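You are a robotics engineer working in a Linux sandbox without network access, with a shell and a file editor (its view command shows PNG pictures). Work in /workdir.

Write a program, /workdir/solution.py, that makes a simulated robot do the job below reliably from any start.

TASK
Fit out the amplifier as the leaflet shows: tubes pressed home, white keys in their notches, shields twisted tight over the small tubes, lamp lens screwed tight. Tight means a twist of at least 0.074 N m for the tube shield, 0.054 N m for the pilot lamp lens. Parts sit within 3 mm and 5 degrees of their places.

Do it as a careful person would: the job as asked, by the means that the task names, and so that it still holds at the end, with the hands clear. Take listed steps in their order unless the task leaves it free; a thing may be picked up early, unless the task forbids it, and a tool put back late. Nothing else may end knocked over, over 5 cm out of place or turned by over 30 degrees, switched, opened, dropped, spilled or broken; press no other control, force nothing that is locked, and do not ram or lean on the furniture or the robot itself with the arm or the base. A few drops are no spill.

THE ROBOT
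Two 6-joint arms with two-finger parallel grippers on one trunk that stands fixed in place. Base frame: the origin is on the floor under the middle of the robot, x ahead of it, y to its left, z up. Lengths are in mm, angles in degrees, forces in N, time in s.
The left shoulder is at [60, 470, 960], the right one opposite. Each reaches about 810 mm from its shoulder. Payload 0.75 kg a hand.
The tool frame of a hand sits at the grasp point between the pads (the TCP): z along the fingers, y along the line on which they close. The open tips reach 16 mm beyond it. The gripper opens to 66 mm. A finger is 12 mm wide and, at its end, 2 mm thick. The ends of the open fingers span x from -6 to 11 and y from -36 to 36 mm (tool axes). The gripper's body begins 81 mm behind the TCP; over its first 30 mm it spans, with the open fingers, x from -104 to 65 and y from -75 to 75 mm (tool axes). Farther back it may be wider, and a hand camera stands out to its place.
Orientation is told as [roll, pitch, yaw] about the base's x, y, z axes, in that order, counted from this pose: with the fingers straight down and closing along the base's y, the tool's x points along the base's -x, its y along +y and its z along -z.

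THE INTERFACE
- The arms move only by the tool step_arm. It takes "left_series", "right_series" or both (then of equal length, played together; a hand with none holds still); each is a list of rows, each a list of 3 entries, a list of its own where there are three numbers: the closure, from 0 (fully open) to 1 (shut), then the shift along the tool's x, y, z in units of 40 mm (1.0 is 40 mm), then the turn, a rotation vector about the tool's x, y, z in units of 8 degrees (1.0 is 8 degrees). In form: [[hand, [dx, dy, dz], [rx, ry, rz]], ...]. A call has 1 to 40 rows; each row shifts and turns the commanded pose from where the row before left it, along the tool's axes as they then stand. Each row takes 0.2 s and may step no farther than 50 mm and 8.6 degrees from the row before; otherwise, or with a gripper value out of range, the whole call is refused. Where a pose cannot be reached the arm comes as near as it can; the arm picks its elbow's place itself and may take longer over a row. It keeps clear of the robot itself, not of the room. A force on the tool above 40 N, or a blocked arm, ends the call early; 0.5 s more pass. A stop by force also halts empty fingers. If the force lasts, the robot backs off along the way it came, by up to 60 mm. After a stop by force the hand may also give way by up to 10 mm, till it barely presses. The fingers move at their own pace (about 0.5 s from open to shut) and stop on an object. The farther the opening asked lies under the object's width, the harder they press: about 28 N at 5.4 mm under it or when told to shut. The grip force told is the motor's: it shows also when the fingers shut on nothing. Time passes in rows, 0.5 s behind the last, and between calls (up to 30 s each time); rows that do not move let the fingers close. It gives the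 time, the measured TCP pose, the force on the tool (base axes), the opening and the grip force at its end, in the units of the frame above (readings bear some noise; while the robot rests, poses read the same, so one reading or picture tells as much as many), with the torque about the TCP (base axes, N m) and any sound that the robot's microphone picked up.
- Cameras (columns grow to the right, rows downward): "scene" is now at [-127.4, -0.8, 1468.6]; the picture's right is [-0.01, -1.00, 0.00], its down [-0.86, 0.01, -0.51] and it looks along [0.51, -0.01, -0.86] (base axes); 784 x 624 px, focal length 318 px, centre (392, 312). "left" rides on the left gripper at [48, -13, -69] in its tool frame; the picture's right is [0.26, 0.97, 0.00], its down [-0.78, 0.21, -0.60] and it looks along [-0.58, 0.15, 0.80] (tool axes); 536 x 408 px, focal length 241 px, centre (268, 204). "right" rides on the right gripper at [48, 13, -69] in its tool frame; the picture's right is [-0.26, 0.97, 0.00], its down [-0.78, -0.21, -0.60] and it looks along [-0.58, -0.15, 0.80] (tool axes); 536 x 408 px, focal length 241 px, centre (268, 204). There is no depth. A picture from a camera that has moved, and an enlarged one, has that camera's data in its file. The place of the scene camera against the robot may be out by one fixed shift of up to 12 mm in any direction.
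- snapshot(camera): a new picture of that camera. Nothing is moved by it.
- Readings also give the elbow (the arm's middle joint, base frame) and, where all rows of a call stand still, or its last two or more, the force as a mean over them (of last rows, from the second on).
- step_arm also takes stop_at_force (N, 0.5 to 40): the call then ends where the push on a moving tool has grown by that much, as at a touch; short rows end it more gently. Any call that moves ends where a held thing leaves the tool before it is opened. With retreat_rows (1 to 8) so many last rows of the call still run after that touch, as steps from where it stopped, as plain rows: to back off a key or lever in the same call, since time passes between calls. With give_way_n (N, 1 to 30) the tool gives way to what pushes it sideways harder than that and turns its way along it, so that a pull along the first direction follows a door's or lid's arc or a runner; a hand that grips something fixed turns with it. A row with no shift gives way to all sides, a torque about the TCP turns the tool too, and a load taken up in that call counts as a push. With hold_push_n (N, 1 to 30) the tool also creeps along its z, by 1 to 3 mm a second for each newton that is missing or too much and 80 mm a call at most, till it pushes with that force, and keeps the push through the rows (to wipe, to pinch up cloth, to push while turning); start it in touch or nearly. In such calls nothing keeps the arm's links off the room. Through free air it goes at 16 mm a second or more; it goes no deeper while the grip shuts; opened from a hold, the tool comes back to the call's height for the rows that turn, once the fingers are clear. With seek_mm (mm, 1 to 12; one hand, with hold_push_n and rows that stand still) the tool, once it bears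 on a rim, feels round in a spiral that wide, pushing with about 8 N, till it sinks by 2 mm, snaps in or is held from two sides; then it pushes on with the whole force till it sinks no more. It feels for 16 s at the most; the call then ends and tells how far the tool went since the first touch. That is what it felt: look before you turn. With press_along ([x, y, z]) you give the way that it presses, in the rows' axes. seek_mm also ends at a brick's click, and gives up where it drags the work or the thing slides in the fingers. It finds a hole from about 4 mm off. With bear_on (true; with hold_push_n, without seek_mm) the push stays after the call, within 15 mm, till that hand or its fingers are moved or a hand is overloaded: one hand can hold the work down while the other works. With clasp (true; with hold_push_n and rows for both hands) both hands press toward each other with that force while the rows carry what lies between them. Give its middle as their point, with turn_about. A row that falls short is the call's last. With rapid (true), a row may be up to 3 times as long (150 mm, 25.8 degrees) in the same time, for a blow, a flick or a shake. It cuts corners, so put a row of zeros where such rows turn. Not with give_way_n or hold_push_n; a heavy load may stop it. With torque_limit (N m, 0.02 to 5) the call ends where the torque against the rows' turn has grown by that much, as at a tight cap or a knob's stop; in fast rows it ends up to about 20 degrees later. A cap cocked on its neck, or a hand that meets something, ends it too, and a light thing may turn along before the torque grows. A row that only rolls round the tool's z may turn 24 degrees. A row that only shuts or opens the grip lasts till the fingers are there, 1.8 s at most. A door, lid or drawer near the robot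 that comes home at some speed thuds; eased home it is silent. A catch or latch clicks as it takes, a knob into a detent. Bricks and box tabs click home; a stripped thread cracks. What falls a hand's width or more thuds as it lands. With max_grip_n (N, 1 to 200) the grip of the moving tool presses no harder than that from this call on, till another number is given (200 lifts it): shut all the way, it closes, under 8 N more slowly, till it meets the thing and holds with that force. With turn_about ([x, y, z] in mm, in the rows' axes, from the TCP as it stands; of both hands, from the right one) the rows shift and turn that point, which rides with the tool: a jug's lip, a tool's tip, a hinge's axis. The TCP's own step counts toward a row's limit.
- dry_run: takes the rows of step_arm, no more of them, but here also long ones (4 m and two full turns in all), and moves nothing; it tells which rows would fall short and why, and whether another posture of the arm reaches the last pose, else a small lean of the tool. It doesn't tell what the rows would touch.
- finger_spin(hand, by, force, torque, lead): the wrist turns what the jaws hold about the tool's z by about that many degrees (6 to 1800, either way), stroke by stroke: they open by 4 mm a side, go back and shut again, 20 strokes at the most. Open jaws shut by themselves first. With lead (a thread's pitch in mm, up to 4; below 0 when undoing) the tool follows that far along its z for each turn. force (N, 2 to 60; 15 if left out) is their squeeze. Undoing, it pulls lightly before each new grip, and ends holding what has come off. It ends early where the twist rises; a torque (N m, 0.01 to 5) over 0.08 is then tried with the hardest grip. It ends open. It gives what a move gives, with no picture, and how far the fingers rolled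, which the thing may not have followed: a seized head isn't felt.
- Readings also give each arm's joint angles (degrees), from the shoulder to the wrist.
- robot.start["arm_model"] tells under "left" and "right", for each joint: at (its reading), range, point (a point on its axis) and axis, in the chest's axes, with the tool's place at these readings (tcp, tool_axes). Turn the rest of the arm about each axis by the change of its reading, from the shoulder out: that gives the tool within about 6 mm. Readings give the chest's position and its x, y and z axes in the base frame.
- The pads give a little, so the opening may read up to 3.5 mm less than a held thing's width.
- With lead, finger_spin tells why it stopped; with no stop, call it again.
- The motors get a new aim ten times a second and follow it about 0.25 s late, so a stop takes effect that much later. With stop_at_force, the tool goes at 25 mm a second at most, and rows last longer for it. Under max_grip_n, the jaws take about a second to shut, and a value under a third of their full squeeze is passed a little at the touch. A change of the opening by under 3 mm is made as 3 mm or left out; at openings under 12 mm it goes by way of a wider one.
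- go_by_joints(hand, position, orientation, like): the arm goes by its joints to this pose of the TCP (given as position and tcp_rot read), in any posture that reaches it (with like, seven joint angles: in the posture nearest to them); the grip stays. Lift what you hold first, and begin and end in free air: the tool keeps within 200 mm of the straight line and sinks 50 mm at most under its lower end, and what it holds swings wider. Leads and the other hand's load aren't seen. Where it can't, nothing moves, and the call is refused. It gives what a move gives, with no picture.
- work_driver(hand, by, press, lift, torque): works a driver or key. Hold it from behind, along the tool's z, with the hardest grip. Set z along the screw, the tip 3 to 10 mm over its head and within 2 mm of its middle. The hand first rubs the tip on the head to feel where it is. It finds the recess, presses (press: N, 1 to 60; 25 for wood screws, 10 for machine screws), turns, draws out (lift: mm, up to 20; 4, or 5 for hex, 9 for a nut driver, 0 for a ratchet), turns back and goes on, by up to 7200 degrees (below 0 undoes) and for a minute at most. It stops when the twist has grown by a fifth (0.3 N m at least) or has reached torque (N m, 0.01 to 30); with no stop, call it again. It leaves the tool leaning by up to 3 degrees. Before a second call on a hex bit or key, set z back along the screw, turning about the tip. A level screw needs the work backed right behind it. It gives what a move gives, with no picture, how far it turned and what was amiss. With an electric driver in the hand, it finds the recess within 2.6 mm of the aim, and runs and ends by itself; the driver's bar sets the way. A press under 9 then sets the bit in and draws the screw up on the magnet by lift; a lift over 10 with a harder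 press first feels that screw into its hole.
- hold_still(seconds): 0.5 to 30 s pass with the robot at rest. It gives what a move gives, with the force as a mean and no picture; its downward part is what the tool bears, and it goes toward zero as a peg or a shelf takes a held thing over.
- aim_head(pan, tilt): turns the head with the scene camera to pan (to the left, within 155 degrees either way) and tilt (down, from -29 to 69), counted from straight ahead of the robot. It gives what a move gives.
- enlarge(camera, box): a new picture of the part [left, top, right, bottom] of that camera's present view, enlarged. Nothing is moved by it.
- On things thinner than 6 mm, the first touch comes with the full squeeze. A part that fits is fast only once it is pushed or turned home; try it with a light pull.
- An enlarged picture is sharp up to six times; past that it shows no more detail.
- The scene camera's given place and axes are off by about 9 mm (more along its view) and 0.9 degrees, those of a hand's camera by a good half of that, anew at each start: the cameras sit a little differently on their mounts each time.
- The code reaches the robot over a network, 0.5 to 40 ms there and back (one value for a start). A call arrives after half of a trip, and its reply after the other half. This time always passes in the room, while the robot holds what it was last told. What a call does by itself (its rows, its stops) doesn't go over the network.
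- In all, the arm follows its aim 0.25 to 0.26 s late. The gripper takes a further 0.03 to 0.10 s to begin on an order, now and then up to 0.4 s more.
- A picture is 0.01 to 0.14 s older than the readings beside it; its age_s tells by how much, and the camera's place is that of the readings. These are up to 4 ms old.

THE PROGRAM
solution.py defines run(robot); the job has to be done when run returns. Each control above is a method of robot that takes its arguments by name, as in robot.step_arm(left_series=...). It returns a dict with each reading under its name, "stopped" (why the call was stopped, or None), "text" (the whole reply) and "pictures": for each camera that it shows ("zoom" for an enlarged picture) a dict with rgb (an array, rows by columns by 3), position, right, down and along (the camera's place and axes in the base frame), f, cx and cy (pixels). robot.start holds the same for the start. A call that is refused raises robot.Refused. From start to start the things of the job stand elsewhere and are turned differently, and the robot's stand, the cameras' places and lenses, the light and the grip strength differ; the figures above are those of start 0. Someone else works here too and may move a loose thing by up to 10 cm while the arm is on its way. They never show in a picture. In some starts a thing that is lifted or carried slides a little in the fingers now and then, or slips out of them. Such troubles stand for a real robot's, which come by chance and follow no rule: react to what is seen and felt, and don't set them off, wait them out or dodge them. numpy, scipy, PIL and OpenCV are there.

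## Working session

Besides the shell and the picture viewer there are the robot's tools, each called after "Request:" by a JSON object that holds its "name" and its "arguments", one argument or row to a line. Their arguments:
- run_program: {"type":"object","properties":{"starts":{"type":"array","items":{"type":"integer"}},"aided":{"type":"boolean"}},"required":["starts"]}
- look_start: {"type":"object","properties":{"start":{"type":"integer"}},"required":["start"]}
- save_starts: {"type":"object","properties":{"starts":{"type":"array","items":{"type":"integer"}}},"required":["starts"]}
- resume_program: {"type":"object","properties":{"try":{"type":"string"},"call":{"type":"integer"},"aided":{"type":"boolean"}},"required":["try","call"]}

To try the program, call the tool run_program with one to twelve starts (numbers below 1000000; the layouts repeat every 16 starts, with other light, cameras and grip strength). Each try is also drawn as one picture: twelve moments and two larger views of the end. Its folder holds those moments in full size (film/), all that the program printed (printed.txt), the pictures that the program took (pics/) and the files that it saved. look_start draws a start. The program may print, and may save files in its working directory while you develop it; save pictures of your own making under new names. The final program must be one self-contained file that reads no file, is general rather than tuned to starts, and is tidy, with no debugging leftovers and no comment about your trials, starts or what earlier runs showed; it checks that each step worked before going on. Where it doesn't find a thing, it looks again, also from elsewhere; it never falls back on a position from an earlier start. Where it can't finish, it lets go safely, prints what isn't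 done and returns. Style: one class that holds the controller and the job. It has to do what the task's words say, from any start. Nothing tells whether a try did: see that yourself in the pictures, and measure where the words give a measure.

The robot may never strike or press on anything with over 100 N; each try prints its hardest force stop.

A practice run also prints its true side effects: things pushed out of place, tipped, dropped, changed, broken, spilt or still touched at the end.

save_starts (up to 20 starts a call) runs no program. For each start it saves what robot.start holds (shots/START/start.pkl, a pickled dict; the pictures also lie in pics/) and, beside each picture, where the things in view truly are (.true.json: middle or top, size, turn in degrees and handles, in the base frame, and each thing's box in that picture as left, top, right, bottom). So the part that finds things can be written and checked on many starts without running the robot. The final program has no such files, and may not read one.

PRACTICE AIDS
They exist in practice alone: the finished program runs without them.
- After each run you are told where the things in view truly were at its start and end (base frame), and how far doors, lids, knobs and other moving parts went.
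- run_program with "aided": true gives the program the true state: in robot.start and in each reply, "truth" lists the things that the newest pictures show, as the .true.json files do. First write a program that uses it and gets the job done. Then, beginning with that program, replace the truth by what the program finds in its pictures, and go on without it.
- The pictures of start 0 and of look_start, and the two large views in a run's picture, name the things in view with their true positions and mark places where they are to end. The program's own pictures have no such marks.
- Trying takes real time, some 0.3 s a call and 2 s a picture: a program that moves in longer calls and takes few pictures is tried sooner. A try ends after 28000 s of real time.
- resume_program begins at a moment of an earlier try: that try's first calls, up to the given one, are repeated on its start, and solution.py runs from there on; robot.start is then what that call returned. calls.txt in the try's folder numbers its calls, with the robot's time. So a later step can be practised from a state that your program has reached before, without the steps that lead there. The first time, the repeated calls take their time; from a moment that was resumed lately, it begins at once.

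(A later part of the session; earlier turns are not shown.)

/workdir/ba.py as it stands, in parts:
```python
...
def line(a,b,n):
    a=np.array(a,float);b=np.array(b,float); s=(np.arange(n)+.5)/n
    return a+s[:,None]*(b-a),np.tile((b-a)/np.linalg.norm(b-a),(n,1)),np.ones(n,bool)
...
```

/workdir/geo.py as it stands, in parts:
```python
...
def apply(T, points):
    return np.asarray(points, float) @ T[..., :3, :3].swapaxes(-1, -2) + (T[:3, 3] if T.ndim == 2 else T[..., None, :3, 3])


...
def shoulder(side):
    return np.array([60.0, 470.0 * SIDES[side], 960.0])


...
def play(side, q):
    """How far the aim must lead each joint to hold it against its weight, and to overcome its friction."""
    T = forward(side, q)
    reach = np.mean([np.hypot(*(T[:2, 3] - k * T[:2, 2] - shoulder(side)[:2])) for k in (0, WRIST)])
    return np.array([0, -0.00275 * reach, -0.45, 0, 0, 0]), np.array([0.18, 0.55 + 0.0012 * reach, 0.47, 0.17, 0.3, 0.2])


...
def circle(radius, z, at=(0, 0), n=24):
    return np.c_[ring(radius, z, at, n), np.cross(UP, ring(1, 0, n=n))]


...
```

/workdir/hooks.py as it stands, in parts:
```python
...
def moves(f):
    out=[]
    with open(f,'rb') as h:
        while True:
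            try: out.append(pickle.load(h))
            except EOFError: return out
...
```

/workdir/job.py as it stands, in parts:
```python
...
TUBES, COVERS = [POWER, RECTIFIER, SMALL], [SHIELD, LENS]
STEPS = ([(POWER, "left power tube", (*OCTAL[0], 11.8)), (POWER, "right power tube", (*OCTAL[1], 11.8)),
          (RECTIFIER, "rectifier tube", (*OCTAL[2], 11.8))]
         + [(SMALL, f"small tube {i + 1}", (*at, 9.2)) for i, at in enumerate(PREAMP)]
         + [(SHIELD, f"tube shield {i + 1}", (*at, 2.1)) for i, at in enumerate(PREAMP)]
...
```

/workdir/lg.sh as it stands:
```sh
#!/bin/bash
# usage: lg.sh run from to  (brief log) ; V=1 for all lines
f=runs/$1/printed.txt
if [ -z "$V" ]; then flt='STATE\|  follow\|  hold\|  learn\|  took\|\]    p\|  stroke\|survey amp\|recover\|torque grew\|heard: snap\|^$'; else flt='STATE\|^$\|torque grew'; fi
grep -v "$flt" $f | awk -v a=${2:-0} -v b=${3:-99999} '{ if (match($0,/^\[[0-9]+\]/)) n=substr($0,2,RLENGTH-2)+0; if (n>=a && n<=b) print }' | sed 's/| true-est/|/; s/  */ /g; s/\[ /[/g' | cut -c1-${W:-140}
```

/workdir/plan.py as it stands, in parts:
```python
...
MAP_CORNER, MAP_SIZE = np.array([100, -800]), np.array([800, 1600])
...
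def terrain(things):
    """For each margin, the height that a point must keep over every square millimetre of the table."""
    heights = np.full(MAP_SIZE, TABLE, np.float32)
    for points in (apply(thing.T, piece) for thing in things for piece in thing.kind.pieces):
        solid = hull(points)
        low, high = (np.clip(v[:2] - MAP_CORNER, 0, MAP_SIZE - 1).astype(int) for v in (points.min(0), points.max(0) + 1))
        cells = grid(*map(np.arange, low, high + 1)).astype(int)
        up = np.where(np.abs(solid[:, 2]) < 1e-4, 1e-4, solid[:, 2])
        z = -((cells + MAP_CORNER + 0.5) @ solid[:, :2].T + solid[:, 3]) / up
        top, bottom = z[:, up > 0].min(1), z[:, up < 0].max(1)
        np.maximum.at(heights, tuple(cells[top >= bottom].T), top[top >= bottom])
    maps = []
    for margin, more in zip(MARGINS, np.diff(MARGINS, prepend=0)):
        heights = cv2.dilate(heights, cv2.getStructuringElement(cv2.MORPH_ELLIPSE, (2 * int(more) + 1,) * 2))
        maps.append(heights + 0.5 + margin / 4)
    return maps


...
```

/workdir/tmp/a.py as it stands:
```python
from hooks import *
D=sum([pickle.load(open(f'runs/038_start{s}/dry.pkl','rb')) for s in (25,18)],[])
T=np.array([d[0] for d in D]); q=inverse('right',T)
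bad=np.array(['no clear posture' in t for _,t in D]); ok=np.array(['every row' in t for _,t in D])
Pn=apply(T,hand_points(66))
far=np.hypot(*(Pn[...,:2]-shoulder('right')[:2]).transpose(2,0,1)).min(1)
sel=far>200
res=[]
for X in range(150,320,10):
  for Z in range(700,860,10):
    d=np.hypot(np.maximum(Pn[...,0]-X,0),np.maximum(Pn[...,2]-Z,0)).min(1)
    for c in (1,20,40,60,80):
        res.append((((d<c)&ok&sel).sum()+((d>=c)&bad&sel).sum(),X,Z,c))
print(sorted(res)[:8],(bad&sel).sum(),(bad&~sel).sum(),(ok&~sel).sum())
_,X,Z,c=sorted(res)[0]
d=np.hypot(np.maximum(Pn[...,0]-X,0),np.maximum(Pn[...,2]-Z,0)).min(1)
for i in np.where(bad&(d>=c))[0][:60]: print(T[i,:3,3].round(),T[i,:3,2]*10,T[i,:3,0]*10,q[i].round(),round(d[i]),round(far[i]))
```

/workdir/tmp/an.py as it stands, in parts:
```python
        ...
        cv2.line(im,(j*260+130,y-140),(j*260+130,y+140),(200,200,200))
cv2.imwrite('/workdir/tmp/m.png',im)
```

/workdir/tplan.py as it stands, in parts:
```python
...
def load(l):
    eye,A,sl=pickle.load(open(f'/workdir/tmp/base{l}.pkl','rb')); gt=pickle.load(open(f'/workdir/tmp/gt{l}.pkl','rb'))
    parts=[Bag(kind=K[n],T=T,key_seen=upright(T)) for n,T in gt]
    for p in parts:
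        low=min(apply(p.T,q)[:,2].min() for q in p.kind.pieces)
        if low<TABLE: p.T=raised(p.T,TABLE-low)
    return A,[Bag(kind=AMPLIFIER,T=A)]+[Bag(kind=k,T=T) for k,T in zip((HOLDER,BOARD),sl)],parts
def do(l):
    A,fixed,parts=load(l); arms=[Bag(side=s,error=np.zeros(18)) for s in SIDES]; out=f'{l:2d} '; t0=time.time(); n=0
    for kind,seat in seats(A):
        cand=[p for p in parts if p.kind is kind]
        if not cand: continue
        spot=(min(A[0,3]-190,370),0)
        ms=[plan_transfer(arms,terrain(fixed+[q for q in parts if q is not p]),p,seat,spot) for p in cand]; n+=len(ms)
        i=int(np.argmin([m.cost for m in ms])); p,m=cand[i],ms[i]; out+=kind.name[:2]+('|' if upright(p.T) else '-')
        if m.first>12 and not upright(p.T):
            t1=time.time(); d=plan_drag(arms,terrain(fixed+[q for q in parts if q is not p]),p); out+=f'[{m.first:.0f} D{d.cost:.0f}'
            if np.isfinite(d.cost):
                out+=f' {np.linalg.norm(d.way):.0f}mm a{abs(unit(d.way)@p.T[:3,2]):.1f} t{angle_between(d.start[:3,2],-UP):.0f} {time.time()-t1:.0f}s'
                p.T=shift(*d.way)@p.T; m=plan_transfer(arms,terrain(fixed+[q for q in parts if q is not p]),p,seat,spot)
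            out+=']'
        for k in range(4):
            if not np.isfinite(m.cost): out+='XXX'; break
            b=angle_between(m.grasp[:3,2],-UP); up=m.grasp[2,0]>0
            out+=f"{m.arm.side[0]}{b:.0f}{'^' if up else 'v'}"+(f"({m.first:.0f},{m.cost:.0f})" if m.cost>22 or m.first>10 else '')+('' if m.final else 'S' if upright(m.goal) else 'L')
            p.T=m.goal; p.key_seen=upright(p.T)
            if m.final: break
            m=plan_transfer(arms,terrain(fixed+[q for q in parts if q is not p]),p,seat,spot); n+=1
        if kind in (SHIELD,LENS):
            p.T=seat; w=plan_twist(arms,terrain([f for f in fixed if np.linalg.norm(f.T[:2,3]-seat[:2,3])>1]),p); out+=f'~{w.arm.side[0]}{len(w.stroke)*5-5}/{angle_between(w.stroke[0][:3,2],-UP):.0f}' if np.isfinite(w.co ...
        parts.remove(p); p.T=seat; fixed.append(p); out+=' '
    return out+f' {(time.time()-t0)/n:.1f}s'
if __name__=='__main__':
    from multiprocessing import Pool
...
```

```bash
cd /workdir; cat >> tmp/a.py <<'E'
print('-----')
for X,Z,r in ((175,840,130),(180,850,140),(170,835,140),(185,850,150)):
    hit=((Pn[...,0]<X)&(Pn[...,2]<Z)).any(1)|(far<r)
    print(X,Z,r,(bad&~hit).sum(),(ok&hit).sum(),(ok&hit&(T[:,0,3]>300)).sum())
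E
./py tmp/a.py | sed -n '/-----/,$p'; V=1 ./lg.sh 036_start18 660 692;  grep -n -B6 "met something" runs/036_start{20,25}/printed.txt | cut -d- -f2- | cut -c1-170 | head -70
```

```text
-----
175 840 130 0 109 21
180 850 140 0 132 28
170 835 140 0 105 22
185 850 150 0 146 37
[662] survey amp [524.6 -30. ] -0.4 [array([503., 282.]), array([502., -320.])]
[669] height tube shield 1 -0.1 m0.52/164 | [0. 0.2 0. ] tilt 0/0
Trouble: the fingers met something on their way down
[681] recover
[692] survey amp [524.6 -30. ] -0.4 [array([503., 282.]), array([502., -320.])]
1131-[4405]    stroke [ 0.3 -0.8 -0.3] -100 F[2.6 4.6 1.4] M[-0.06, 0.15, 0.0] w18.2 g19.5
1132-[4409]   stop: step_arm stopped in row 9 (right hand): the torque grew by the amount asked; the commanded pose is now the measured one
1133-[4409]    stroke [-0.  -0.7 -0.8] -32 F[-4.  -3.4 -0.6] M[0.07, -0.18, -0.06] w17.1 g16.8
1134-[4424]   stop: step_arm stopped in row 9 (right hand): the torque grew by the amount asked; the commanded pose is now the measured one
1135-[4424]    stroke [ 0.1 -0.6  1.3] -33 F[-7.2 -6.   0. ] M[0.07, -0.12, -0.08] w17.1 g18.0
1136-[4434]   turned 19418 False
runs/036_start20/printed.txt:1137:Trouble: the fingers met something on their way down
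-
1150-[4486]    stroke [ 0.   0.1 -0. ] -33 F[-5.3 -4.8  0.1] M[0.03, -0.14, -0.05] w17.1 g17.9
1151-[4497]   stop: step_arm stopped in row 9 (right hand): the torque grew by the amount asked; the commanded pose is now the measured one
1152-[4497]    stroke [ 0.  -0.4 -1.3] -32 F[-4.2 -4.2 -0.6] M[0.11, -0.21, -0.03] w17.1 g17.5
1153-[4508]   stop: step_arm stopped in row 9 (right hand): the torque grew by the amount asked; the commanded pose is now the measured one
1154-[4508]    stroke [ 0.1 -0.5 -0.5] -33 F[-5.5 -4.4 -0.1] M[0.06, -0.16, -0.05] w17.1 g17.6
1155-[4517]   turned 19681 False
runs/036_start20/printed.txt:1156:Trouble: the fingers met something on their way down
-
1189-Trouble: the pilot lamp lens does not get tight
1190-[4665] recover
1191-[4667] STATE survey  t=7858 cpu=737
1192-[4675] survey amp [581.4  43.1] -0.5 [array([549., 351.]), array([ 548., -250.])]
1193-[4675] STATE fasten pilot lamp lens t=7862 cpu=742
1194-[4680] height pilot lamp lens -0.2 m0.52/135 | true-est [-0.1 -0.6  0.4] tilt 0/1
runs/036_start20/printed.txt:1195:Trouble: the fingers met something on their way down
1196-[4686] recover
1197-[4688] STATE survey  t=7885 cpu=743
1198-[4696] survey amp [581.4  43.1] -0.5 [array([549., 351.]), array([ 548., -250.])]
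1199-[4696] STATE fasten pilot lamp lens t=7889 cpu=748
1200-[4701] height pilot lamp lens 0.5 m0.51/135 | true-est [ 0.1 -0.4 -0.3] tilt 0/1
runs/036_start20/printed.txt:1201:Trouble: the fingers met something on their way down
-
893-[4897]    stroke [ 0.  -0.5 -1.5] -119 F[2.6 3.5 0.4] M[-0.14, 0.05, 0.05] w16.9 g16.0
894-[4901]   stop: step_arm stopped in row 9 (right hand): the torque grew by the amount asked; the commanded pose is now the measured one
895-[4901]    stroke [-0.4 -0.7 -0.6] -32 F[-0.5  0.9  1.6] M[-0.15, 0.08, -0.04] w17.1 g16.7
896-[4912]   stop: step_arm stopped in row 8 (right hand): the torque grew by the amount asked; the commanded pose is now the measured one
897-[4912]    stroke [-0.1 -0.7  0.8] -32 F[2.3 1.6 6. ] M[-0.16, 0.19, -0.07] w17.1 g15.3
898-[4921]   turned 4019 False
runs/036_start25/printed.txt:899:Trouble: the fingers met something on their way down
-
913-[4983]    stroke [-1.  -1.1 -1.5] -31 F[1.6 2.7 7. ] M[-0.21, 0.17, -0.13] w17.1 g15.5
914-[4998]   stop: step_arm stopped in row 9 (right hand): the torque grew by the amount asked; the commanded pose is now the measured one
915-[4998]    stroke [ 0.5 -0.2  0.9] -33 F[2.6 2.4 5. ] M[-0.2, 0.12, -0.01] w17.1 g15.7
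916-[5008]   stop: step_arm stopped in row 9 (right hand): the torque grew by the amount asked; the commanded pose is now the measured one
917-[5008]    stroke [-0.4 -0.7  0.7] -32 F[3.3 1.6 6.9] M[-0.2, 0.17, -0.1] w17.1 g15.7
918-[5017]   turned 4209 False
runs/036_start25/printed.txt:919:Trouble: the fingers met something on their way down
-
3027-[15938]    stroke [1.  0.8 0.6] -32 F[0.8 1.6 0.6] M[-0.06, 0.0, -0.09] w17.1 g15.7
3028-[15948]   stop: step_arm stopped in row 9 (right hand): the torque grew by the amount asked; the commanded pose is now the measured one
3029-[15948]    stroke [ 0.  -0.   1.2] -33 F[0.6 0.4 2.8] M[-0.16, 0.11, -0.03] w17.1 g15.7
3030-[15962]   stop: step_arm stopped in row 9 (right hand): the torque grew by the amount asked; the commanded pose is now the measured one
3031-[15962]    stroke [0.1 0.2 0.3] -31 F[1.9 1.8 7.8] M[-0.2, 0.19, -0.13] w17.2 g15.5
3032-[15973]   turned 18991 False
runs/036_start25/printed.txt:3033:Trouble: the fingers met something on their way down
```

```bash
cd /workdir; cat > tmp/a.py <<'E'
from hooks import *
for run,a,b in (('036_start18',669,683),('036_start18',699,712),('036_start20',4680,4688),('036_start20',4424,4434),('036_start25',4912,4921)):
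    print(run)
    for m in moves(f'runs/{run}/moves.pkl'):
        if a<=m['n']<=b: print(m['n'],m['side'],m['q'].round(),'miss',m['miss'],'F',m['F'],str(m['stop'])[:60],m['L'][:,:3].ravel())
E
./py tmp/a.py; V=1 ./lg.sh 036_start18 600 730 | grep stroke;  V=1 ./lg.sh 036_start18 1030 1130 | grep stroke
```

```text
036_start18
676 left [ 45.  45.  55. -10.  77.  78.] miss [ 1.4 -1.2  0.2 -0.  -0.   0.1] F [-2.0, 2.5, -0.7] None [-0.  -0.3  0.4  0.  -0.   0.3]
677 left [ 45.  45.  56. -10.  76.  79.] miss [-0.   0.5 -2.2  0.3  0.2  0.2] F [0.0, 0.3, -0.7] None [-0.  -0.5  0.5  0.  -0.   0.3]
678 left [ 45.  45.  56. -10.  77.  78.] miss [-0.5  0.5 -1.5  0.3  0.2 -0. ] F [-4.1, 3.9, -1.7] None [-0.  -0.5  0.5  0.  -0.2  0.3]
679 left [44. 45. 56. -9. 76. 78.] miss [ 0.4  0.6 -0.6 -0.2  0.   0.1] F [3.7, -4.7, 0.5] None [-0.  -0.5  0.5  0.  -0.3  0.3]
680 left [ 45.  46.  58. -10.  73.  79.] miss [-0.5  0.6  2.2 -0.1 -0.   0.1] F [-5.4, 4.0, -2.0] None [-0.  -0.5  0.4  0.  -0.3  0.3]
681 left [ 45.  46.  58. -10.  73.  79.] miss [ 0.6  0.   4.3 -0.1 -0.2 -0. ] F [-5.8, 5.5, -1.1] None [-0.  -0.5  0.4  0.  -0.3  0.3]
683 left [45. 43. 49. -9. 85. 77.] miss [-0.7 -0.1  3.2 -0.3 -0.1 -0. ] F [-1.3, 1.3, -0.2] None [-0.  -0.5  0.4  0.  -0.3  0.3]
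036_start18
706 left [ 48.  43.  62. -20.  71.  86.] miss [-0.7  1.2  1.  -0.2  0.1 -0.2] F [-2.4, 3.8, -1.0] None [-0.  -0.5  0.4  0.  -0.1  0.3]
707 left [ 48.  43.  61. -20.  72.  86.] miss [ 0.4  0.2  5.2 -0.3 -0.1  0.1] F [-4.7, 5.5, -0.7] None [ 0.  -0.2  0.2  0.  -0.1  0.3]
708 left [ 48.  44.  62. -20.  71.  86.] miss [-0.9 -0.4  0.4 -0.2  0.2 -0.2] F [-3.6, 4.5, -1.0] None [ 0.1  0.   0.2  0.  -0.1  0.3]
709 left [ 48.  46.  63. -20.  69.  87.] miss [-2.   0.5 -3.8  0.2  0.5  0.1] F [-0.5, -0.1, -1.7] None [ 0.1  0.1  0.2  0.  -0.1  0.3]
711 left [ 36.  40.  73.  20.  56. -61.] miss [ 0.1  2.2 -2.4  0.1  0.4  0.9] F [-2.5, 2.0, -0.1] None [ 0.1  0.1  0.2  0.  -0.1  0.3]
036_start20
4684 right [ 36.  57.  42.  13.  71. -55.] miss [ 0.7 -0.3 -0.8 -0.2 -0.  -0.1] F [2.7, 2.9, -0.1] None [ 0.1 -0.   0.1  0.  -0.2  0.4]
4685 right [ 36.  58.  44.  13.  68. -56.] miss [-0.3 -0.3  1.8 -0.1  0.  -0. ] F [-3.8, -2.6, -1.0] None [ 0.1 -0.2  0.3  0.  -0.2  0.4]
4686 right [ 36.  58.  44.  13.  68. -56.] miss [ 0.9 -0.1  4.2  0.1 -0.2  0.3] F [-7.1, -5.7, 0.3] None [ 0.1 -0.2  0.3  0.  -0.2  0.4]
4688 right [ 36.  55.  35.  12.  78. -53.] miss [ 0.7 -0.7  0.6 -0.  -0.1  0. ] F [3.6, 3.1, 0.6] None [ 0.1 -0.2  0.3  0.  -0.2  0.4]
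036_start20
4424 right [ 40.  51.  57.   3.  54. -17.] miss [ 0.9 -4.3  1.4 -0.4  0.1 67. ] F [-7.2, -6.0, 0.0] stopped in row 9 (right hand): the torque grew by the amount [-0.1 -0.1  0.2  0.  -0.4  0.5]
4426 right [ 40.  47.  50.   3.  65. -17.] miss [-1.2 -1.3 -3.  -0.3  0.7  0.5] F [2.4, 2.4, -0.6] None [-0.1 -0.1  0.2  0.  -0.4  0.5]
4430 right [ 36.  56.  41.  13.  71. -55.] miss [ 1.7  0.9  6.3  0.1 -0.4  0.3] F [-9.1, -5.6, 0.0] None [-0.1 -0.1  0.2  0.  -0.5  0.5]
4431 right [ 36.  57.  42.  13.  70. -55.] miss [ 0.9 -0.1 -3.8 -0.2  0.1 -0.3] F [8.4, 6.5, 0.2] None [-0.1 -0.1  0.5  0.  -0.5  0.5]
4432 right [ 36.  56.  43.  13.  70. -55.] miss [-0.5 -0.5 -0.8 -0.1  0.1  0.1] F [-6.8, -4.0, -1.4] None [-0.1 -0.4  0.5  0.  -0.5  0.5]
4433 right [ 36.  57.  44.  13.  68. -56.] miss [ 0.1 -0.2  2.6 -0.  -0.2  0.2] F [-7.4, -6.1, -0.5] None [-0.1 -0.4  0.5  0.  -0.5  0.5]
4434 right [ 36.  58.  43.  13.  68. -56.] miss [ 1.7  0.8  3.9  0.2 -0.3 -0.1] F [-3.3, -4.0, -0.8] None [-0.1 -0.4  0.5  0.  -0.5  0.5]
036_start25
4912 right [ 43.  41.  74. -10.  55.  50.] miss [-0.4 -2.2  0.9 -0.3  0.3 88.4] F [2.3, 1.6, 6.0] stopped in row 8 (right hand): the torque grew by the amount [-0.  -0.1  0.3  0.  -0.5 -0.2]
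4914 right [43. 36. 70. -9. 64. 48.] miss [-0.6  0.3  0.3  0.2 -0.   0.3] F [4.6, 3.6, 0.6] None [-0.  -0.1  0.3  0.  -0.5 -0.2]
4918 right [41. 38. 76. -4. 54. 13.] miss [ 0.9  0.1 -0.4  0.   0.2  0.2] F [0.0, 0.6, 0.1] None [-0.  -0.1  0.3  0.  -0.4 -0.2]
4919 right [41. 38. 77. -4. 53. 13.] miss [ 0.1 -0.3 -1.2  0.1  0.   0.3] F [-1.4, -2.7, -1.4] None [-0.  -0.2  0.4  0.1 -0.4 -0.2]
4920 right [41. 39. 78. -4. 50. 13.] miss [ 0.2  1.1  1.9  0.2 -0.3  0.2] F [3.1, 3.5, 0.5] None [ 0.  -0.2  0.3  0.1 -0.4 -0.2]
4921 right [41. 39. 77. -4. 51. 13.] miss [ 1.5  0.3  4.1  0.  -0.1  0. ] F [0.9, 0.4, 0.4] None [ 0.  -0.2  0.3  0.1 -0.4 -0.2]
[613] stroke [0.2 -0.3 -0.5] -119 F[-3.8 2.6 -0.3] M[0.02, 0.04, 0.16] w25.8 g16.7
[617] stroke [0.3 -0.1 -0.5] -119 F[1.9 0.1 1.3] M[0.2, 0.22, 0.14] w25.8 g15.7
[621] stroke [-0.3 -0.6 -0. ] -2 F[-5.3 5. -0.4] M[-0.09, -0.09, -0.03] w25.8 g17.7
[633] stroke [-0.1 -0.3 -0.9] -119 F[0.4 1.3 0.3] M[0.12, 0.27, 0.12] w25.8 g17.0
[637] stroke [-0.2 -0.7 -0.2] -119 F[1. 0.7 -0.4] M[0.14, 0.28, 0.12] w25.8 g16.9
[641] stroke [-0.4 -0.9 -0.4] -1 F[-4. 4.5 0.7] M[-0.11, -0.09, 0.0] w25.8 g17.5
[711] stroke [-0.6 -0.6 -2.6] -119 F[-2.5 2. -0.1] M[-0.13, 0.0, 0.17] w25.8 g15.9
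[716] stroke [-0.8 -1.1 -1.2] -1 F[-3.5 3.8 0. ] M[-0.1, -0.11, -0.05] w25.8 g16.9
[726] stroke [0.2 -0.3 -0.5] -1 F[-3.2 3.1 0.2] M[-0.09, -0.12, -0.05] w25.8 g17.4
[1036] stroke [-0.3 -0.5 -1.1] -120 F[0.4 -0.3 -5.3] M[0.1, -0.19, 0.05] w17.1 g17.2
[1040] stroke [-0.2 -0.4 2.1] -120 F[-2.2 -1.9 -0.5] M[0.03, -0.12, 0.06] w17.9 g18.6
[1044] stroke [-0.2 -0.3 1.9] -120 F[9. 7.5 -0.6] M[-0.08, 0.14, -0.07] w17.1 g18.0
[1048] stroke [-1.2 -1.5 1.5] -120 F[-1.8 -0.1 0. ] M[0.1, -0.15, 0.04] w17.1 g17.4
[1058] stroke [-3. -2.9 -4.5] -120 F[3.2 3.7 -1.4] M[0.08, 0.12, 0.0] w17.1 g17.1
[1068] stroke [-2.3 -2.4 -4.6] -120 F[10.9 11. -0.4] M[0.05, 0.08, 0.05] w17.1 g18.9
[1106] stroke [0.2 -1. -3.2] -120 F[6.2 6.6 -0.8] M[-0.13, 0.06, -0.05] w17.1 g15.8
[1110] stroke [0.6 -0.4 -0.9] -120 F[-2. -4.3 -8.4] M[0.09, -0.14, 0.07] w17.9 g16.5
[1114] stroke [0.5 -0.5 -0.2] -93 F[0.6 2.3 3.4] M[-0.12, 0.02, -0.1] w17.1 g16.1
[1125] stroke [0.1 -0.6 -2.3] -3 F[0.3 0.2 -1. ] M[0.07, -0.16, 0.0] w17.1 g17.4
```

```bash
cd /workdir; python -c "import matplotlib; print(matplotlib.__version__)"; cat > tmp/a.py <<'E'
from hooks import *
def plot(im,x0,y0,w,h,xs,ys,cs,xr,yr,title):
    cv2.rectangle(im,(x0,y0),(x0+w,y0+h),(0,0,0))
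    for v in np.arange(np.ceil(yr[0]*2)/2,yr[1],.5):
        y=int(y0+h-(v-yr[0])/(yr[1]-yr[0])*h); cv2.line(im,(x0,y),(x0+w,y),(210,210,210)); cv2.putText(im,f'{v:.1f}',(x0,y),0,.35,(0,0,0))
    for v in np.linspace(*xr,5):
        x=int(x0+(v-xr[0])/(xr[1]-xr[0])*w); cv2.putText(im,f'{v:.1f}',(x-10,y0+h+12),0,.35,(0,0,0))
    for x,y,c in zip(xs,ys,cs):
        if xr[0]<x<xr[1] and yr[0]<y<yr[1]: cv2.circle(im,(int(x0+(x-xr[0])/(xr[1]-xr[0])*w),int(y0+h-(y-yr[0])/(yr[1]-yr[0])*h)),1,c,-1)
    cv2.putText(im,title,(x0+40,y0+14),0,.45,(0,0,0))
if __name__=='__main__':
  im=np.full((900,1500,3),255,np.uint8)
  for r,(run,side) in enumerate((('036_start20','right'),('036_start25','right'),('036_start17','left'))):
    M=[m for m in moves(f'runs/{run}/moves.pkl') if m['side']==side and not m['push'] and not m['stop'] and (m['free'] or len(m['aims'])<9)]
    for c,k in enumerate((0,1,2)):
        xs,ys,cs=[],[],[]
        for m in M:
            if len(m['aims'])<3: continue
            sag,fr=play(side,m['q'])
            A=np.array(m['aims'])[:,k]-sag[k]
            d=np.sign(A[-2]-A[-1])
            if abs(A[-2]-A[-1])<.05 or (np.sign(A[:-1]-m['q0'][k])!=d).any(): continue
            xs.append(np.sign(m['tg'][-1][k]-m['q0'][k])*np.sqrt(abs(m['tg'][-1][k]-m['q0'][k]))); ys.append((A[-2]-m['q'][k])*d); cs.append((200,200,0) if abs(m['q'][k]-m['q0'][k])<.02 else (0,0,255) if m['free'] else (255,0,0))
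        plot(im,10+c*500,5+r*300,480,275,xs,ys,cs,(-3,3),(-.3,2.2),f'{run} {side} j{k}')
  cv2.imwrite('tmp/m.png',im)
E
cp tmp/a.py plt.py; ./py tmp/a.py
```

```text
Traceback (most recent call last):
  File "<string>", line 1, in <module>
    import matplotlib; print(matplotlib.__version__)
    ^^^^^^^^^^^^^^^^^
ModuleNotFoundError: No module named 'matplotlib'
```

View /workdir/tmp/m.png

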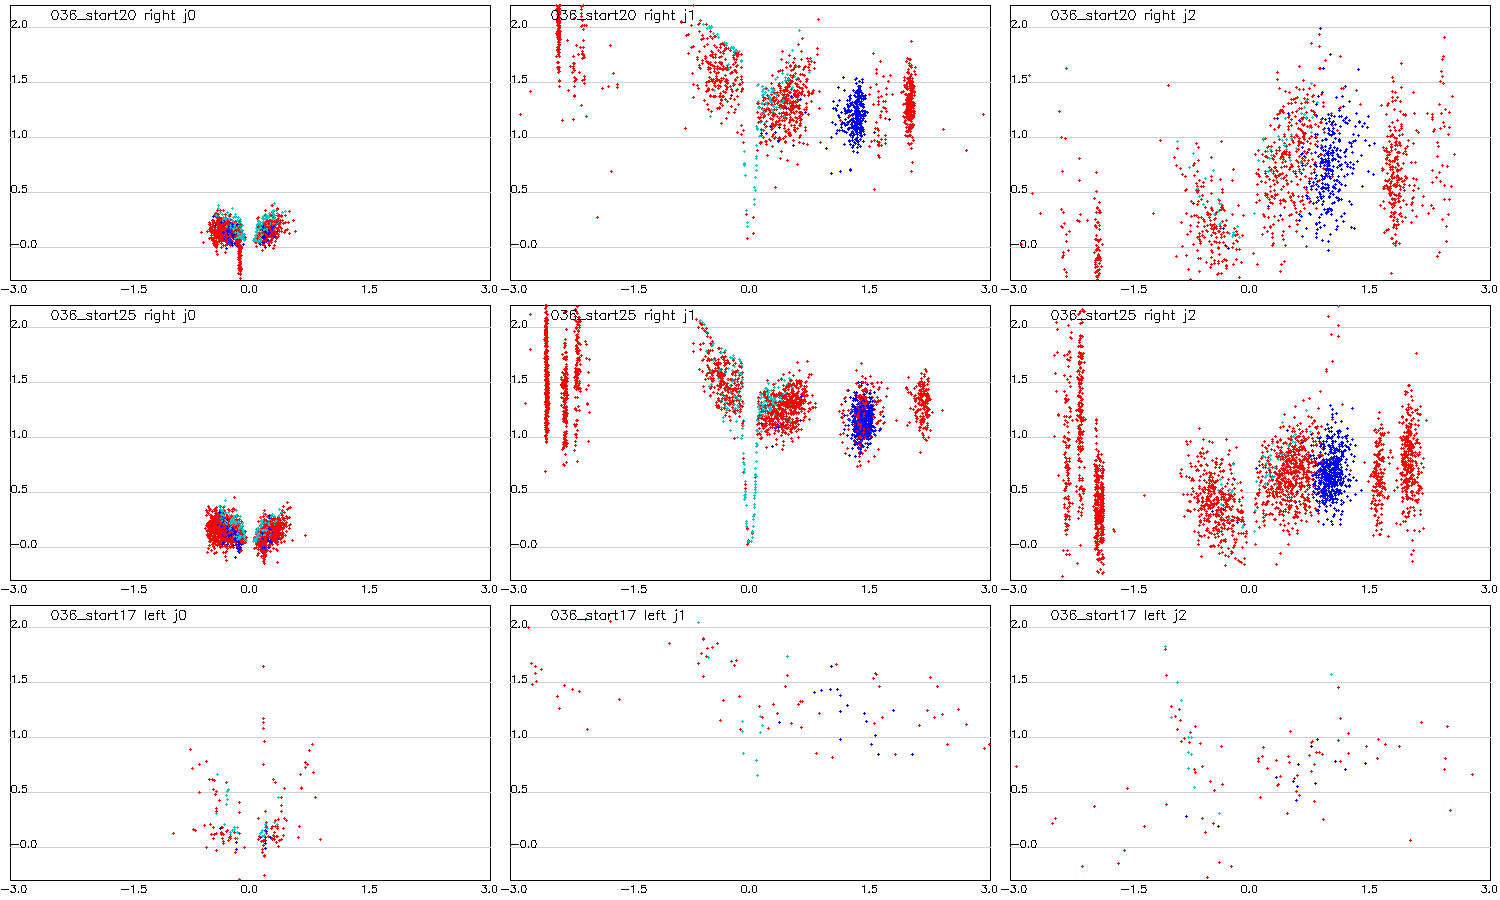

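```bash
cd /workdir; cat > tmp/a.py <<'E'
from hooks import *
np.set_printoptions(precision=2)
M=[m for m in moves('runs/036_start20/moves.pkl') if 4400<m['n']<4500]
for m in M:
    A=np.array(m['aims']); sag,fr=play(m['side'],m['q'])
    print(m['n'],len(A),'d',(m['tg'][-1]-m['q0'])[:3],'lead',(A[-2]-A[-1])[:3],'trail',(A[-2]-sag-m['q'])[:3],'err',(m['q']-m['tg'][-1])[:3],m['miss'][:3].round(1),'S' if m['stop'] else '')
E
./py tmp/a.py | sed 's/  */ /g; s/\[ /[/g'; cat mot.py | head -60
```

```text
4401 3 d [0.1 -0.38 0.6 ] lead [0.1 -1.77 0.9 ] trail [0.05 -2.06 1.49] err [0.05 0.29 -0.59] [-0.1 0.3 -0.1] 
4402 7 d [-0.05 1.09 2.15] lead [-0.14 1.19 0.97] trail [-0.17 1.32 1.09] err [0.03 -0.13 -0.12] [0.8 0.5 2. ] 
4403 3 d [-0.03 0.13 0.12] lead [-0.16 1.19 0.97] trail [-0.17 0.95 1.17] err [0.01 0.23 -0.2 ] [-1.8 -0.9 -1.8] 
4405 22 d [10.39 1.14 -2.29] lead [0.07 1.2 0.03] trail [-0.05 1.31 -0.25] err [0.13 -0.12 0.28] [-2.5 0.4 -0.7] 
4407 23 d [-10.47 -1.21 1.94] lead [-0.16 1.19 0.03] trail [-0.07 1.25 -0.25] err [-0.09 -0.06 0.28] [-0.3 -1.5 -1. ] 
4409 22 d [10.38 1.41 -2.97] lead [0.07 1.2 0.03] trail [7.19 9.2 -15.85] err [-7.11 -8.05 15.88] [0.1 -5.6 -0.6] S
4411 7 d [-0.01 -4.37 -5.42] lead [-0.05 -1.75 0.03] trail [0.08 -2.01 0.21] err [-0.12 0.26 -0.18] [-1.3 -1.3 -2.2] 
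4415 5 d [-0.14 3.09 4.71] lead [-0.16 1.19 0.97] trail [-0.08 1.56 -0.43] err [-0.08 -0.38 1.4 ] [-1.3 -2. -3.6] 
4416 3 d [0.08 0.49 -1.22] lead [0.07 1.38 0.03] trail [0.11 1.64 -0.82] err [-0.04 -0.26 0.85] [-1. -1.9 -2.1] 
4417 3 d [0.04 0.26 -0.85] lead [0.09 1.51 -0.18] trail [0.14 1.65 0.08] err [-0.05 -0.14 -0.26] [0.1 -0.3 2.8] 
4418 3 d [0.05 0.14 0.26] lead [0.12 1.58 0.62] trail [0.13 0.99 1.1 ] err [-0.01 0.59 -0.48] [0.3 -0.4 -3.8] 
4419 3 d [0.01 -0.59 0.48] lead [0.12 -1.77 0.74] trail [0.1 -1.93 1.03] err [0.02 0.16 -0.29] [0.9 0.7 -0. ] 
4420 3 d [-0.02 -0.16 0.29] lead [-0.12 -1.77 0.81] trail [-0.13 -1.64 0.4 ] err [0.01 -0.13 0.41] [-1.3 -0.6 -1. ] 
4421 3 d [-0.01 0.13 -0.41] lead [-0.13 1.28 -0.12] trail [-0.15 0.99 0.72] err [0.03 0.3 -0.84] [1.4 0.9 1.3] 
4422 7 d [-0.03 1.08 2.4 ] lead [-0.07 1.13 0.71] trail [-0.09 1.26 0.66] err [0.01 -0.13 0.05] [-0.3 -0.9 0.7] 
4424 22 d [10.34 1.47 -2.64] lead [0.11 1.14 0.03] trail [7.08 9.03 -15.23] err [-6.97 -7.93 15.26] [0.9 -4.3 1.4] S
4426 7 d [-0.01 -4.15 -5.79] lead [-0.04 -1.69 0.03] trail [0.1 -2.01 0.18] err [-0.14 0.32 -0.15] [-1.2 -1.3 -3. ] 
4430 5 d [-0.17 2.52 5.93] lead [-0.14 1.13 0.71] trail [-0.13 1.13 1.91] err [-0.01 0.01 -1.2 ] [1.7 0.9 6.3] 
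4431 3 d [0.01 0.1 1.37] lead [0.11 1.13 0.97] trail [0.12 0.54 1.44] err [-0.01 0.6 -0.47] [0.9 -0.1 -3.8] 
4432 3 d [0.01 -0.6 0.47] lead [0.06 -1.77 0.97] trail [0.06 -1.76 0.82] err [0. -0.01 0.15] [-0.5 -0.5 -0.8] 
4433 7 d [0. 1.4 1.41] lead [0. 0.83 0.93] trail [-0.01 1.13 0.86] err [0.01 -0.29 0.07] [0.1 -0.2 2.6] 
4434 3 d [-0.01 0.29 -0.07] lead [-0.12 0.83 0.03] trail [-0.11 0.92 0.58] err [-0. -0.08 -0.55] [1.7 0.8 3.9] 
4436 7 d [-0.01 -2.76 -8.08] lead [-0.04 -1.76 0.03] trail [-0.07 -1.47 -0.16] err [0.03 -0.29 0.19] [-0.2 -0.9 1.7] 
4453 5 d [-0.17 2.77 5.46] lead [-0.13 0.83 0.93] trail [-0.28 1.27 0.63] err [0.15 -0.44 0.3 ] [-0.7 0.7 2.9] 
4454 3 d [-0.15 0.55 -0.13] lead [-0.21 1.05 -0.02] trail [-0.27 1.59 -0.45] err [0.06 -0.54 0.43] [0.7 0.8 3.6] 
4455 3 d [-0.06 0.54 -0.43] lead [-0.24 1.32 -0.12] trail [-0.25 1.69 -0.69] err [0.02 -0.37 0.56] [-0.5 -0.7 0.7] 
4456 7 d [-0.01 1.78 0.94] lead [-0.06 1.51 0.86] trail [-0.09 1.27 0.34] err [0.03 0.23 0.52] [-1.5 -1.7 -5.5] 
4458 22 d [10.36 1.24 -2.85] lead [0.11 1.51 -0.27] trail [7.14 9.28 -15.91] err [-7.03 -7.81 15.64] [-0.2 -5.9 -2. ] S
4460 7 d [-0.02 -4.51 -5.16] lead [-0.07 -1.6 -0.27] trail [0.15 -2.25 0.03] err [-0.22 0.65 -0.3 ] [0.7 -1.3 -5.2] 
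4464 5 d [-0.12 2.71 5.48] lead [-0.25 1.51 0.86] trail [-0.1 1.36 0.82] err [-0.15 0.14 0.04] [1. -1.5 -1.8] 
4465 3 d [0.15 -0.03 0.13] lead [0.11 -1.77 0.85] trail [0.24 -1.76 1.08] err [-0.12 -0.01 -0.24] [2.2 -0.5 1.5] 
4466 3 d [0.12 0.01 0.24] lead [0.18 1.43 0.91] trail [0.26 1.18 1.17] err [-0.08 0.26 -0.27] [0.1 -0.7 -1.3] 
4467 7 d [0.09 1.16 1.77] lead [0.22 1.31 0.97] trail [0.18 1.03 1.21] err [0.04 0.27 -0.24] [-0.6 -0.2 -1.8] 
4469 22 d [10.32 1.07 -2.45] lead [0.22 1.31 -0.19] trail [0.23 1.08 0.09] err [-0.01 0.23 -0.28] [-0.9 0.2 -1.3] 
4471 23 d [-10.33 -1.59 3.05] lead [-0.17 1.31 -0.19] trail [-0.24 1.01 0.12] err [0.07 0.29 -0.31] [-0.5 -0.2 -1.7] 
4473 22 d [10.26 1.06 -2.25] lead [0.22 1.31 -0.19] trail [7.22 9.19 -15.85] err [-7. -7.92 15.66] [0.6 -4.8 -0.6] S
4475 7 d [-0.02 -4.48 -5.22] lead [-0.05 -1.75 -0.19] trail [-0. -2.37 0.56] err [-0.05 0.62 -0.75] [-0.6 0.4 -2.6] 
4479 5 d [-0.13 2.22 6.51] lead [-0.17 1.31 0.97] trail [-0.14 1.38 0.84] err [-0.03 -0.08 0.13] [-0.1 -0.6 0. ] 
4480 3 d [0.03 0.19 0.04] lead [0.22 1.35 0.94] trail [0.23 1.15 0.69] err [-0.01 0.2 0.25] [-0.6 -0.9 -3.6] 
4481 3 d [0.01 -0.2 -0.25] lead [0.23 -1.77 -0. ] trail [0.23 -1.49 -0.04] err [-0.01 -0.28 0.03] [0.5 0.3 2.8] 
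4482 3 d [0.01 0.28 -0.03] lead [0.18 1.25 -0.01] trail [0.26 1.51 0.37] err [-0.08 -0.26 -0.38] [1.1 -0. 4.8] 
4483 3 d [0.08 0.26 0.38] lead [0.23 1.38 0.87] trail [0.22 1.02 1.43] err [0.01 0.36 -0.56] [-0. -0.1 -1. ] 
4484 7 d [-0.01 1.05 2.06] lead [-0.03 1.2 0.97] trail [-0.03 1.13 1.13] err [-0. 0.07 -0.16] [-0.7 -0.7 -0.2] 
4486 22 d [10.31 1.28 -2.56] lead [0.22 1.2 0.03] trail [7.35 9.23 -15.72] err [-7.13 -8.07 15.75] [0.1 -5.8 0.3] S
4488 7 d [-0.02 -4.38 -5.39] lead [-0.05 -1.62 0.03] trail [-0.05 -2.06 0.24] err [0. 0.45 -0.21] [-1.5 -0.2 -3.9] 
4492 5 d [-0.09 2.44 6.1 ] lead [-0.16 1.2 0.97] trail [-0.02 1.08 0.73] err [-0.14 0.12 0.24] [0.1 -1.5 -2.6] 
4493 3 d [0.14 -0. -0.07] lead [0.22 -0.75 0.03] trail [0.19 -0.75 0.06] err [0.04 -0. -0.03] [0.4 0.3 0.2] 
4494 7 d [-0.03 1.42 1.53] lead [-0.06 1.14 0.91] trail [-0.08 1.16 1.32] err [0.02 -0.02 -0.41] [0.2 -0.1 2.2] 
4495 3 d [-0.02 0.02 0.41] lead [-0.09 1.14 0.91] trail [-0.11 1.03 0.84] err [0.02 0.1 0.07] [-1. -0.6 -1.7] 
4497 22 d [10.34 1.25 -2.73] lead [0.2 1.14 0.03] trail [7.3 8.71 -14.95] err [-7.09 -7.61 14.98] [0.4 -5.3 -0.7] S
4499 7 d [-0.02 -4.42 -5.31] lead [-0.03 -1.76 0.03] trail [0.01 -2.12 0.1 ] err [-0.04 0.36 -0.07] [-1.3 0.1 -3.6] 
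import numpy as np
from kin import *
HALF=np.array([0.18,0.55,0.47,0.17,0.3,0.2])
STIFF=np.array([300,250,400,60,110,30.])
def jac(h,q):
    T=fk(h,q); J=np.zeros((6,6))
    for i in range(6):
        d=np.zeros(6); d[i]=1e-3; U=fk(h,q+d)
        J[:3,i]=(U[:3,3]-T[:3,3])/1e-3
        J[3:,i]=np.degrees(Rot.from_matrix(U[:3,:3]@T[:3,:3].T).as_rotvec())/1e-3
    return J
def diff(A,B):
    return np.r_[B[:3,3]-A[:3,3],np.degrees(Rot.from_matrix(B[:3,:3]@A[:3,:3].T).as_rotvec())]
def moved(T,x):
    return pose(rv(np.radians(x[3:]))@T[:3,:3],T[:3,3]+x[:3])
def play(h,q):
    T=fk(h,q); r=(np.hypot(*(T[:3,3]-SH[h])[:2])+np.hypot(*(T[:3,3]-T[:3,2]*HAND-SH[h])[:2]))/2
    return np.array([0,-0.00275*r,-0.45,0,0,0]), HALF+[0,0.0012*r,0,0,0,0]
class Arm:
    def __init__(s,robot):
        s.robot=robot; s.now=dict(robot.start); s.cmd={}; s.grip={'left':0.,'right':0.}; s.log=[]
    def call(s,name,**kw):
        r=getattr(s.robot,name)(**kw); s.now.update({k:v for k,v in r.items() if k not in('pictures',)}); return r
    def T(s,h): return meas(s.now,h)
    def q(s,h):
        q=ik(h,s.T(h),joints(s.now,h)); return joints(s.now,h) if q is None else q
    def swing(s,h,q):
        c,_=play(h,q); T=fk(h,q+c); qq=q+c
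        r=s.call('go_by_joints',hand=h,position=T[:3,3].tolist(),orientation=R2rpy(T[:3,:3]).tolist(),like=[*qq[:2],0,*qq[2:]])
        s.cmd[h]=T; return r
    def send(s,h,qs,**kw):
        out=[]
        for q in qs:
            T=fk(h,q); out+=rows(s.cmd[h],T,s.grip[h],step=48,turn=8.3); s.cmd[h]=T
        for i in range(0,len(out),40):
            r=s.call('step_arm',**{h+'_series':out[i:i+40]},**kw)
            if r['stopped']: print('STOP',r['stopped']); break
        s.log.append((h,qs[-1],s.q(h),{k:v for k,v in s.now.items() if k.startswith(h) or k=='t'}))
        return r
    def glide(s,h,goal,step=20,turn=5,force=None,hold=1,relax=True):
        A=s.T(h); q=s.q(h); d=diff(A,goal)
        n=max(1,int(np.ceil(max(np.linalg.norm(d[:3])/step,np.linalg.norm(d[3:])/turn))))
        qs=[]
        for i in range(1,n+1):
            p=ik(h,moved(A,d*i/n),q); c,w=play(h,p)
            dq=p-q; lead=w*np.clip(dq/0.02,-1,1); q=p
            if force is not None: c=c+np.degrees(jac(h,p)[:3].T@force*180/np.pi/1000/STIFF)
            qs.append(p+c+lead)
        qs+=[qs[-1]]*hold
        if relax: qs.append(p+c)
        return s.send(h,qs)
```

```bash
cd /workdir; python - <<'E'
import re
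s=open('plan.py').read()
s=s.replace("""    heights = np.full(MAP_SIZE, TABLE, np.float32)
""","""    heights = np.full(MAP_SIZE, TABLE, np.float32)
    heights[:175 - MAP_CORNER[0]] = 840  # the robot's trunk and shoulders
    for side in SIDES:
        cv2.circle(heights, (shoulder(side)[:2] - MAP_CORNER)[::-1].astype(int).tolist(), 140, 1200, -1)
""")
open('plan.py','w').write(s)
s=open('tplan.py').read()
s=s.replace("p,seat,spot)","p,seat,spot,0)").replace("p]),p);","p]),p,0);").replace(">1]),p);",">1]),p,0);")
open('tplan.py','w').write(s)
E
time ./py tplan.py; cat gt.py | head -40
```

```text
 0 po|l10vSr40v po|l10vSr30v re-l50vSr30v sm-l50v sm-l50v(11,11) sm-l60v(12,13) sh-r50v~l110/20 sh-r50v~r110/30 sh-[inf Dinf]XXX~r120/10 le-[inf D17 105mm a0.2 t24 0s]r80v~r120/10  1.0s
 1 po|l40v po-l50vSr30v re-[inf D11 80mm a1.0 t16 0s]l70vSr40v sm|l10v sm-[16 D17 60mm a0.3 t23 0s]l100v sm-[20 D4 30mm a0.0 t6 1s]l40v sh-r50v~l110/20 sh-r60v~r110/30 sh-r100^(10,26)Ll70v~r120/10 le|r10v~r120/10  1.1s
 2 po|l30v po|l10vSr50v re|l60v sm|l10v sm-l40v sm-[inf D15 30mm a1.0 t17 0s]l40v sh-r60v~l120/10 sh-r80v~l110/30 sh-r90v~r110/20 le|r10v~r120/10  1.0s
 3 po|l40v po|l50v re|l60v sm|l10v sm-[16 D4 20mm a0.1 t16 1s]l40v sm-[inf D17 45mm a1.0 t18 0s]l50v sh-r70vSl60v~l120/10 sh-r80v~l120/30 sh-[17 Dinf]r100^(17,40)Ll50v~r70/40 le|r20v~r110/20  1.0s
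 4 po|l50v po|l50v re|l10vSr40v sm-l80v sm-[33 D5 20mm a0.1 t1 1s]l50v sm-[inf D7 30mm a0.1 t4 1s]l60v sh-r50vSl10v~l120/10 sh-r70^~l110/30 sh-r90v~l80/40 le|r20v~r110/30  1.0s
 5 po|l30v po|l40v re|l10vSl60v sm|l10v sm-l50v sm-l40v sh-r40vSl60v~l120/10 sh-r100vLl70v~l120/20 sh-[35 D20 130mm a1.0 t26 0s]r80v~l100/30 le|r40v~r90/30  0.9s
 6 po|l50v po|l10vSr40v re-[inf D13 105mm a1.0 t15 0s]l50vSr60v sm-l70v sm-[14 D5 30mm a0.1 t2 0s]l60v sm-[inf Dinf]XXX sh-r50v~l80/30 sh-r80v~r90/40 sh-r90v~r120/30 le|r10v~r120/10  1.0s
 7 po|l50v po|l10vSr40v re-[inf Dinf]XXX sm|l20v sm-l50v sm-[31 D5 20mm a0.1 t1 1s]l50v sh-r70v~l80/30 sh-r80v~r90/40 sh-[33 D18 60mm a0.1 t15 0s]r90v(13,15)~r120/30 le|r10v~r120/10  1.0s
 8 po|l60^ po|l10vSr50v re|l30vSr60v sm|l40v sm|l50v sm-l60v(12,24)Sr30v sh-r50v~l80/40 sh-r70^~r60/40 sh-r40v~r110/40 le|r10v~r120/20  0.9s
 9 po|l30v po|l10vSr50v re|l60v sm-l40v sm|l20v sm-[13 D4 20mm a0.0 t1 1s]l70v sh-r70^~l120/10 sh-r50v~l110/30 sh-r60v~r110/20 le|r10v~r120/10  1.0s
10 po|l40v po-l70vSr40v re|l10vSr60v sm|l10v sm-l50v sm-[inf D14 80mm a0.1 t15 0s]l70^ sh-r60v~l120/10 sh-r80v~l110/30 sh-[inf D22 130mm a1.0 t39 0s]r70v~r110/20 le|r10v~r120/10  1.0s
11 po|l10vSr40v po|l10vSr30v re-[51 D9 20mm a0.2 t26 0s]l50vSr30v sm|l10v sm|l30v sm-l50v sh-r50v~l110/20 sh-r90v~r110/30 sh-r60v~r120/10 le|r50v~r120/10  1.0s
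12 po|l40v po-[36 D5 30mm a0.1 t2 0s]l50vSr40v re|l60v sm|l10v sm|l20v sm|l30v sh-r70v~l120/10 sh-r70v~l120/30 sh-r80v~r110/30 le|r10v~r120/10  1.1s
13 po-l60vSl50v po-[36 D11 130mm a1.0 t3 0s]l60vSr40v re|l10vSr60v sm-l50v sm-[17 D7 60mm a0.1 t3 0s]l70v sm-[inf D7 30mm a0.0 t2 0s]l70v sh-r60v~l120/10 sh-r70v~l110/30 sh-r80v~r110/20 le|r10v~r120/10  1.1s
15 po|l10vSl50v po-l50vSl50v re-[60 Dinf]l100v(60,103)Lr60vSr40v sm-l70^ sm-l70^ sm-[31 D11 30mm a1.0 t15 0s]l70v sh-r60vSl60v~l120/10 sh-r70v~l120/30 sh-r90v~r70/40 le|r20v~r110/20  0.8s
from tsv import *
def prep(s):
    _,p,th=survey(s); v=make_view(p,camera_pose(**p)); A,found=pickle.load(open(f'tmp/base{s%16}.pkl','rb'))[1:]
    v.eye=pickle.load(open(f'tmp/base{s%16}.pkl','rb'))[0]
    slabs=[Bag(kind=k,T=T) for k,T in zip((HOLDER,BOARD),found)]
    v.blocked=placed(A,AMPLIFIER.opaque)+placed(slabs[0].T,HOLDER.solids)
    return v,A,slabs,th
def base(s):
    _,p,th=survey(s); v=make_view(p,camera_pose(**p)); A=find_amplifier(v)
    c=[t for t in th if 'chassis' in t['name']][0]; At=shift(*c['centre'][:2],TABLE+DECK)@turn(2,c['yaw']+90)@shift(6,0,0); M=At@inv(A)
    v.eye=M@v.eye; v.blocked=placed(At,AMPLIFIER.opaque)
    fs=[find_slab(v,k) for k in (HOLDER,BOARD)]
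    pickle.dump((v.eye,At,[f.T for f in fs]),open(f'tmp/base{s%16}.pkl','wb'))
    v,A,slabs,th=prep(s); out=[]; txt=f'{s%16} slabs {fs[0].match:.2f} {fs[1].match:.2f}: '
    im=(255*(v.rgb[...,::-1]/255.)**.8).astype(np.uint8).copy(); crops=[]
    for t in th:
        k=NAMES.get(t['name'])
        if k is None or k in(HOLDER,BOARD): continue
        att=lying(k,np.arange(0,360,6),t['tilt']); c=np.array(t['centre'])
        fs=[fit([v],k,T,steps(T,(1.5,1.5,1),3),middle(k,T),(1,2,2,3),60,3) for T in scan(v,k,att,c+grid(np.arange(-4,5,2),np.arange(-4,5,2),[0]),1,4,30)]
        ms=[merit(v,k,f.T) for f in fs]; T=fs[int(np.argmax(ms))].T; out.append((k.name,T)); txt+=f'{k.name[:2]}{max(ms):.0f} '
        u=pixels(v,c).astype(int); x0,y0=np.clip(u-65,0,v.size-130); cr=cv2.resize(im[y0:y0+130,x0:x0+130],None,fx=1.2,fy=1.2)
        for w in pixels(v,apply(T,visible_marks(v,k,T)[0][::2,:3])): cv2.circle(cr,tuple(np.round((w-[x0,y0]+.5)*1.2-.5).astype(int).tolist()),1,(0,255,0),-1)
        crops.append(cr)
    pickle.dump(out,open(f'tmp/gt{s%16}.pkl','wb'))
    return txt,np.hstack(crops+[crops[0]*0]*(10-len(crops)))
if __name__=='__main__':
    from multiprocessing import Pool
    cv2.setNumThreads(1)
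    with Pool(2) as P: R=P.map(base,STARTS)
    print('\n'.join(r[0] for r in R)); cv2.imwrite('tmp/m.png',np.vstack([r[1] for r in R[:8]])); cv2.imwrite('tmp/m2.png',np.vstack([r[1] for r in R[8:]]))
real	2m30.249s
user	4m32.685s
sys	0m10.529s
```

```bash
cd /workdir; cat > tmap.py <<'E'
from tplan import *
def draw(things,x0=290,x1=690,y0=-620,y1=520,s=.66):
    im=np.full((int((x1-x0)*s),int((y1-y0)*s),3),255,np.uint8)
    for t in things:
        for piece in t.kind.pieces[:1] if t.kind is AMPLIFIER else t.kind.pieces:
            p=apply(t.T,piece); uv=np.c_[(y1-p[:,1])*s,(x1-p[:,0])*s]
            col={'power tube':(40,40,40),'rectifier':(0,0,220),'small tube':(220,100,0),'shield':(150,150,150),'lens':(0,160,255),'holder':(140,200,235),'board':(200,170,170),'amplifier':(120,190,120)}[t.kind.name]
            cv2.fillConvexPoly(im,cv2.convexHull((uv*16).astype(np.int32)),col,cv2.LINE_AA,4)
    return im
if __name__=='__main__':
    ims=[]
    for l in [int(a) for a in sys.argv[1:]]:
        A,fixed,parts=load(l); im=draw(fixed+parts); cv2.putText(im,str(l),(5,20),0,.6,(0,0,0),2); cv2.rectangle(im,(0,0),im.shape[1::-1],(0,0,0)); ims.append(im)
    ims+=[ims[0]*0]*(len(ims)%2)
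    cv2.imwrite('tmp/m.png',np.vstack([np.hstack(ims[i:i+2]) for i in range(0,len(ims),2)]))
E
./py tmap.py 0 1 2 3 4 5 6 7 10 13 15 11
```

```text
(no output)
```

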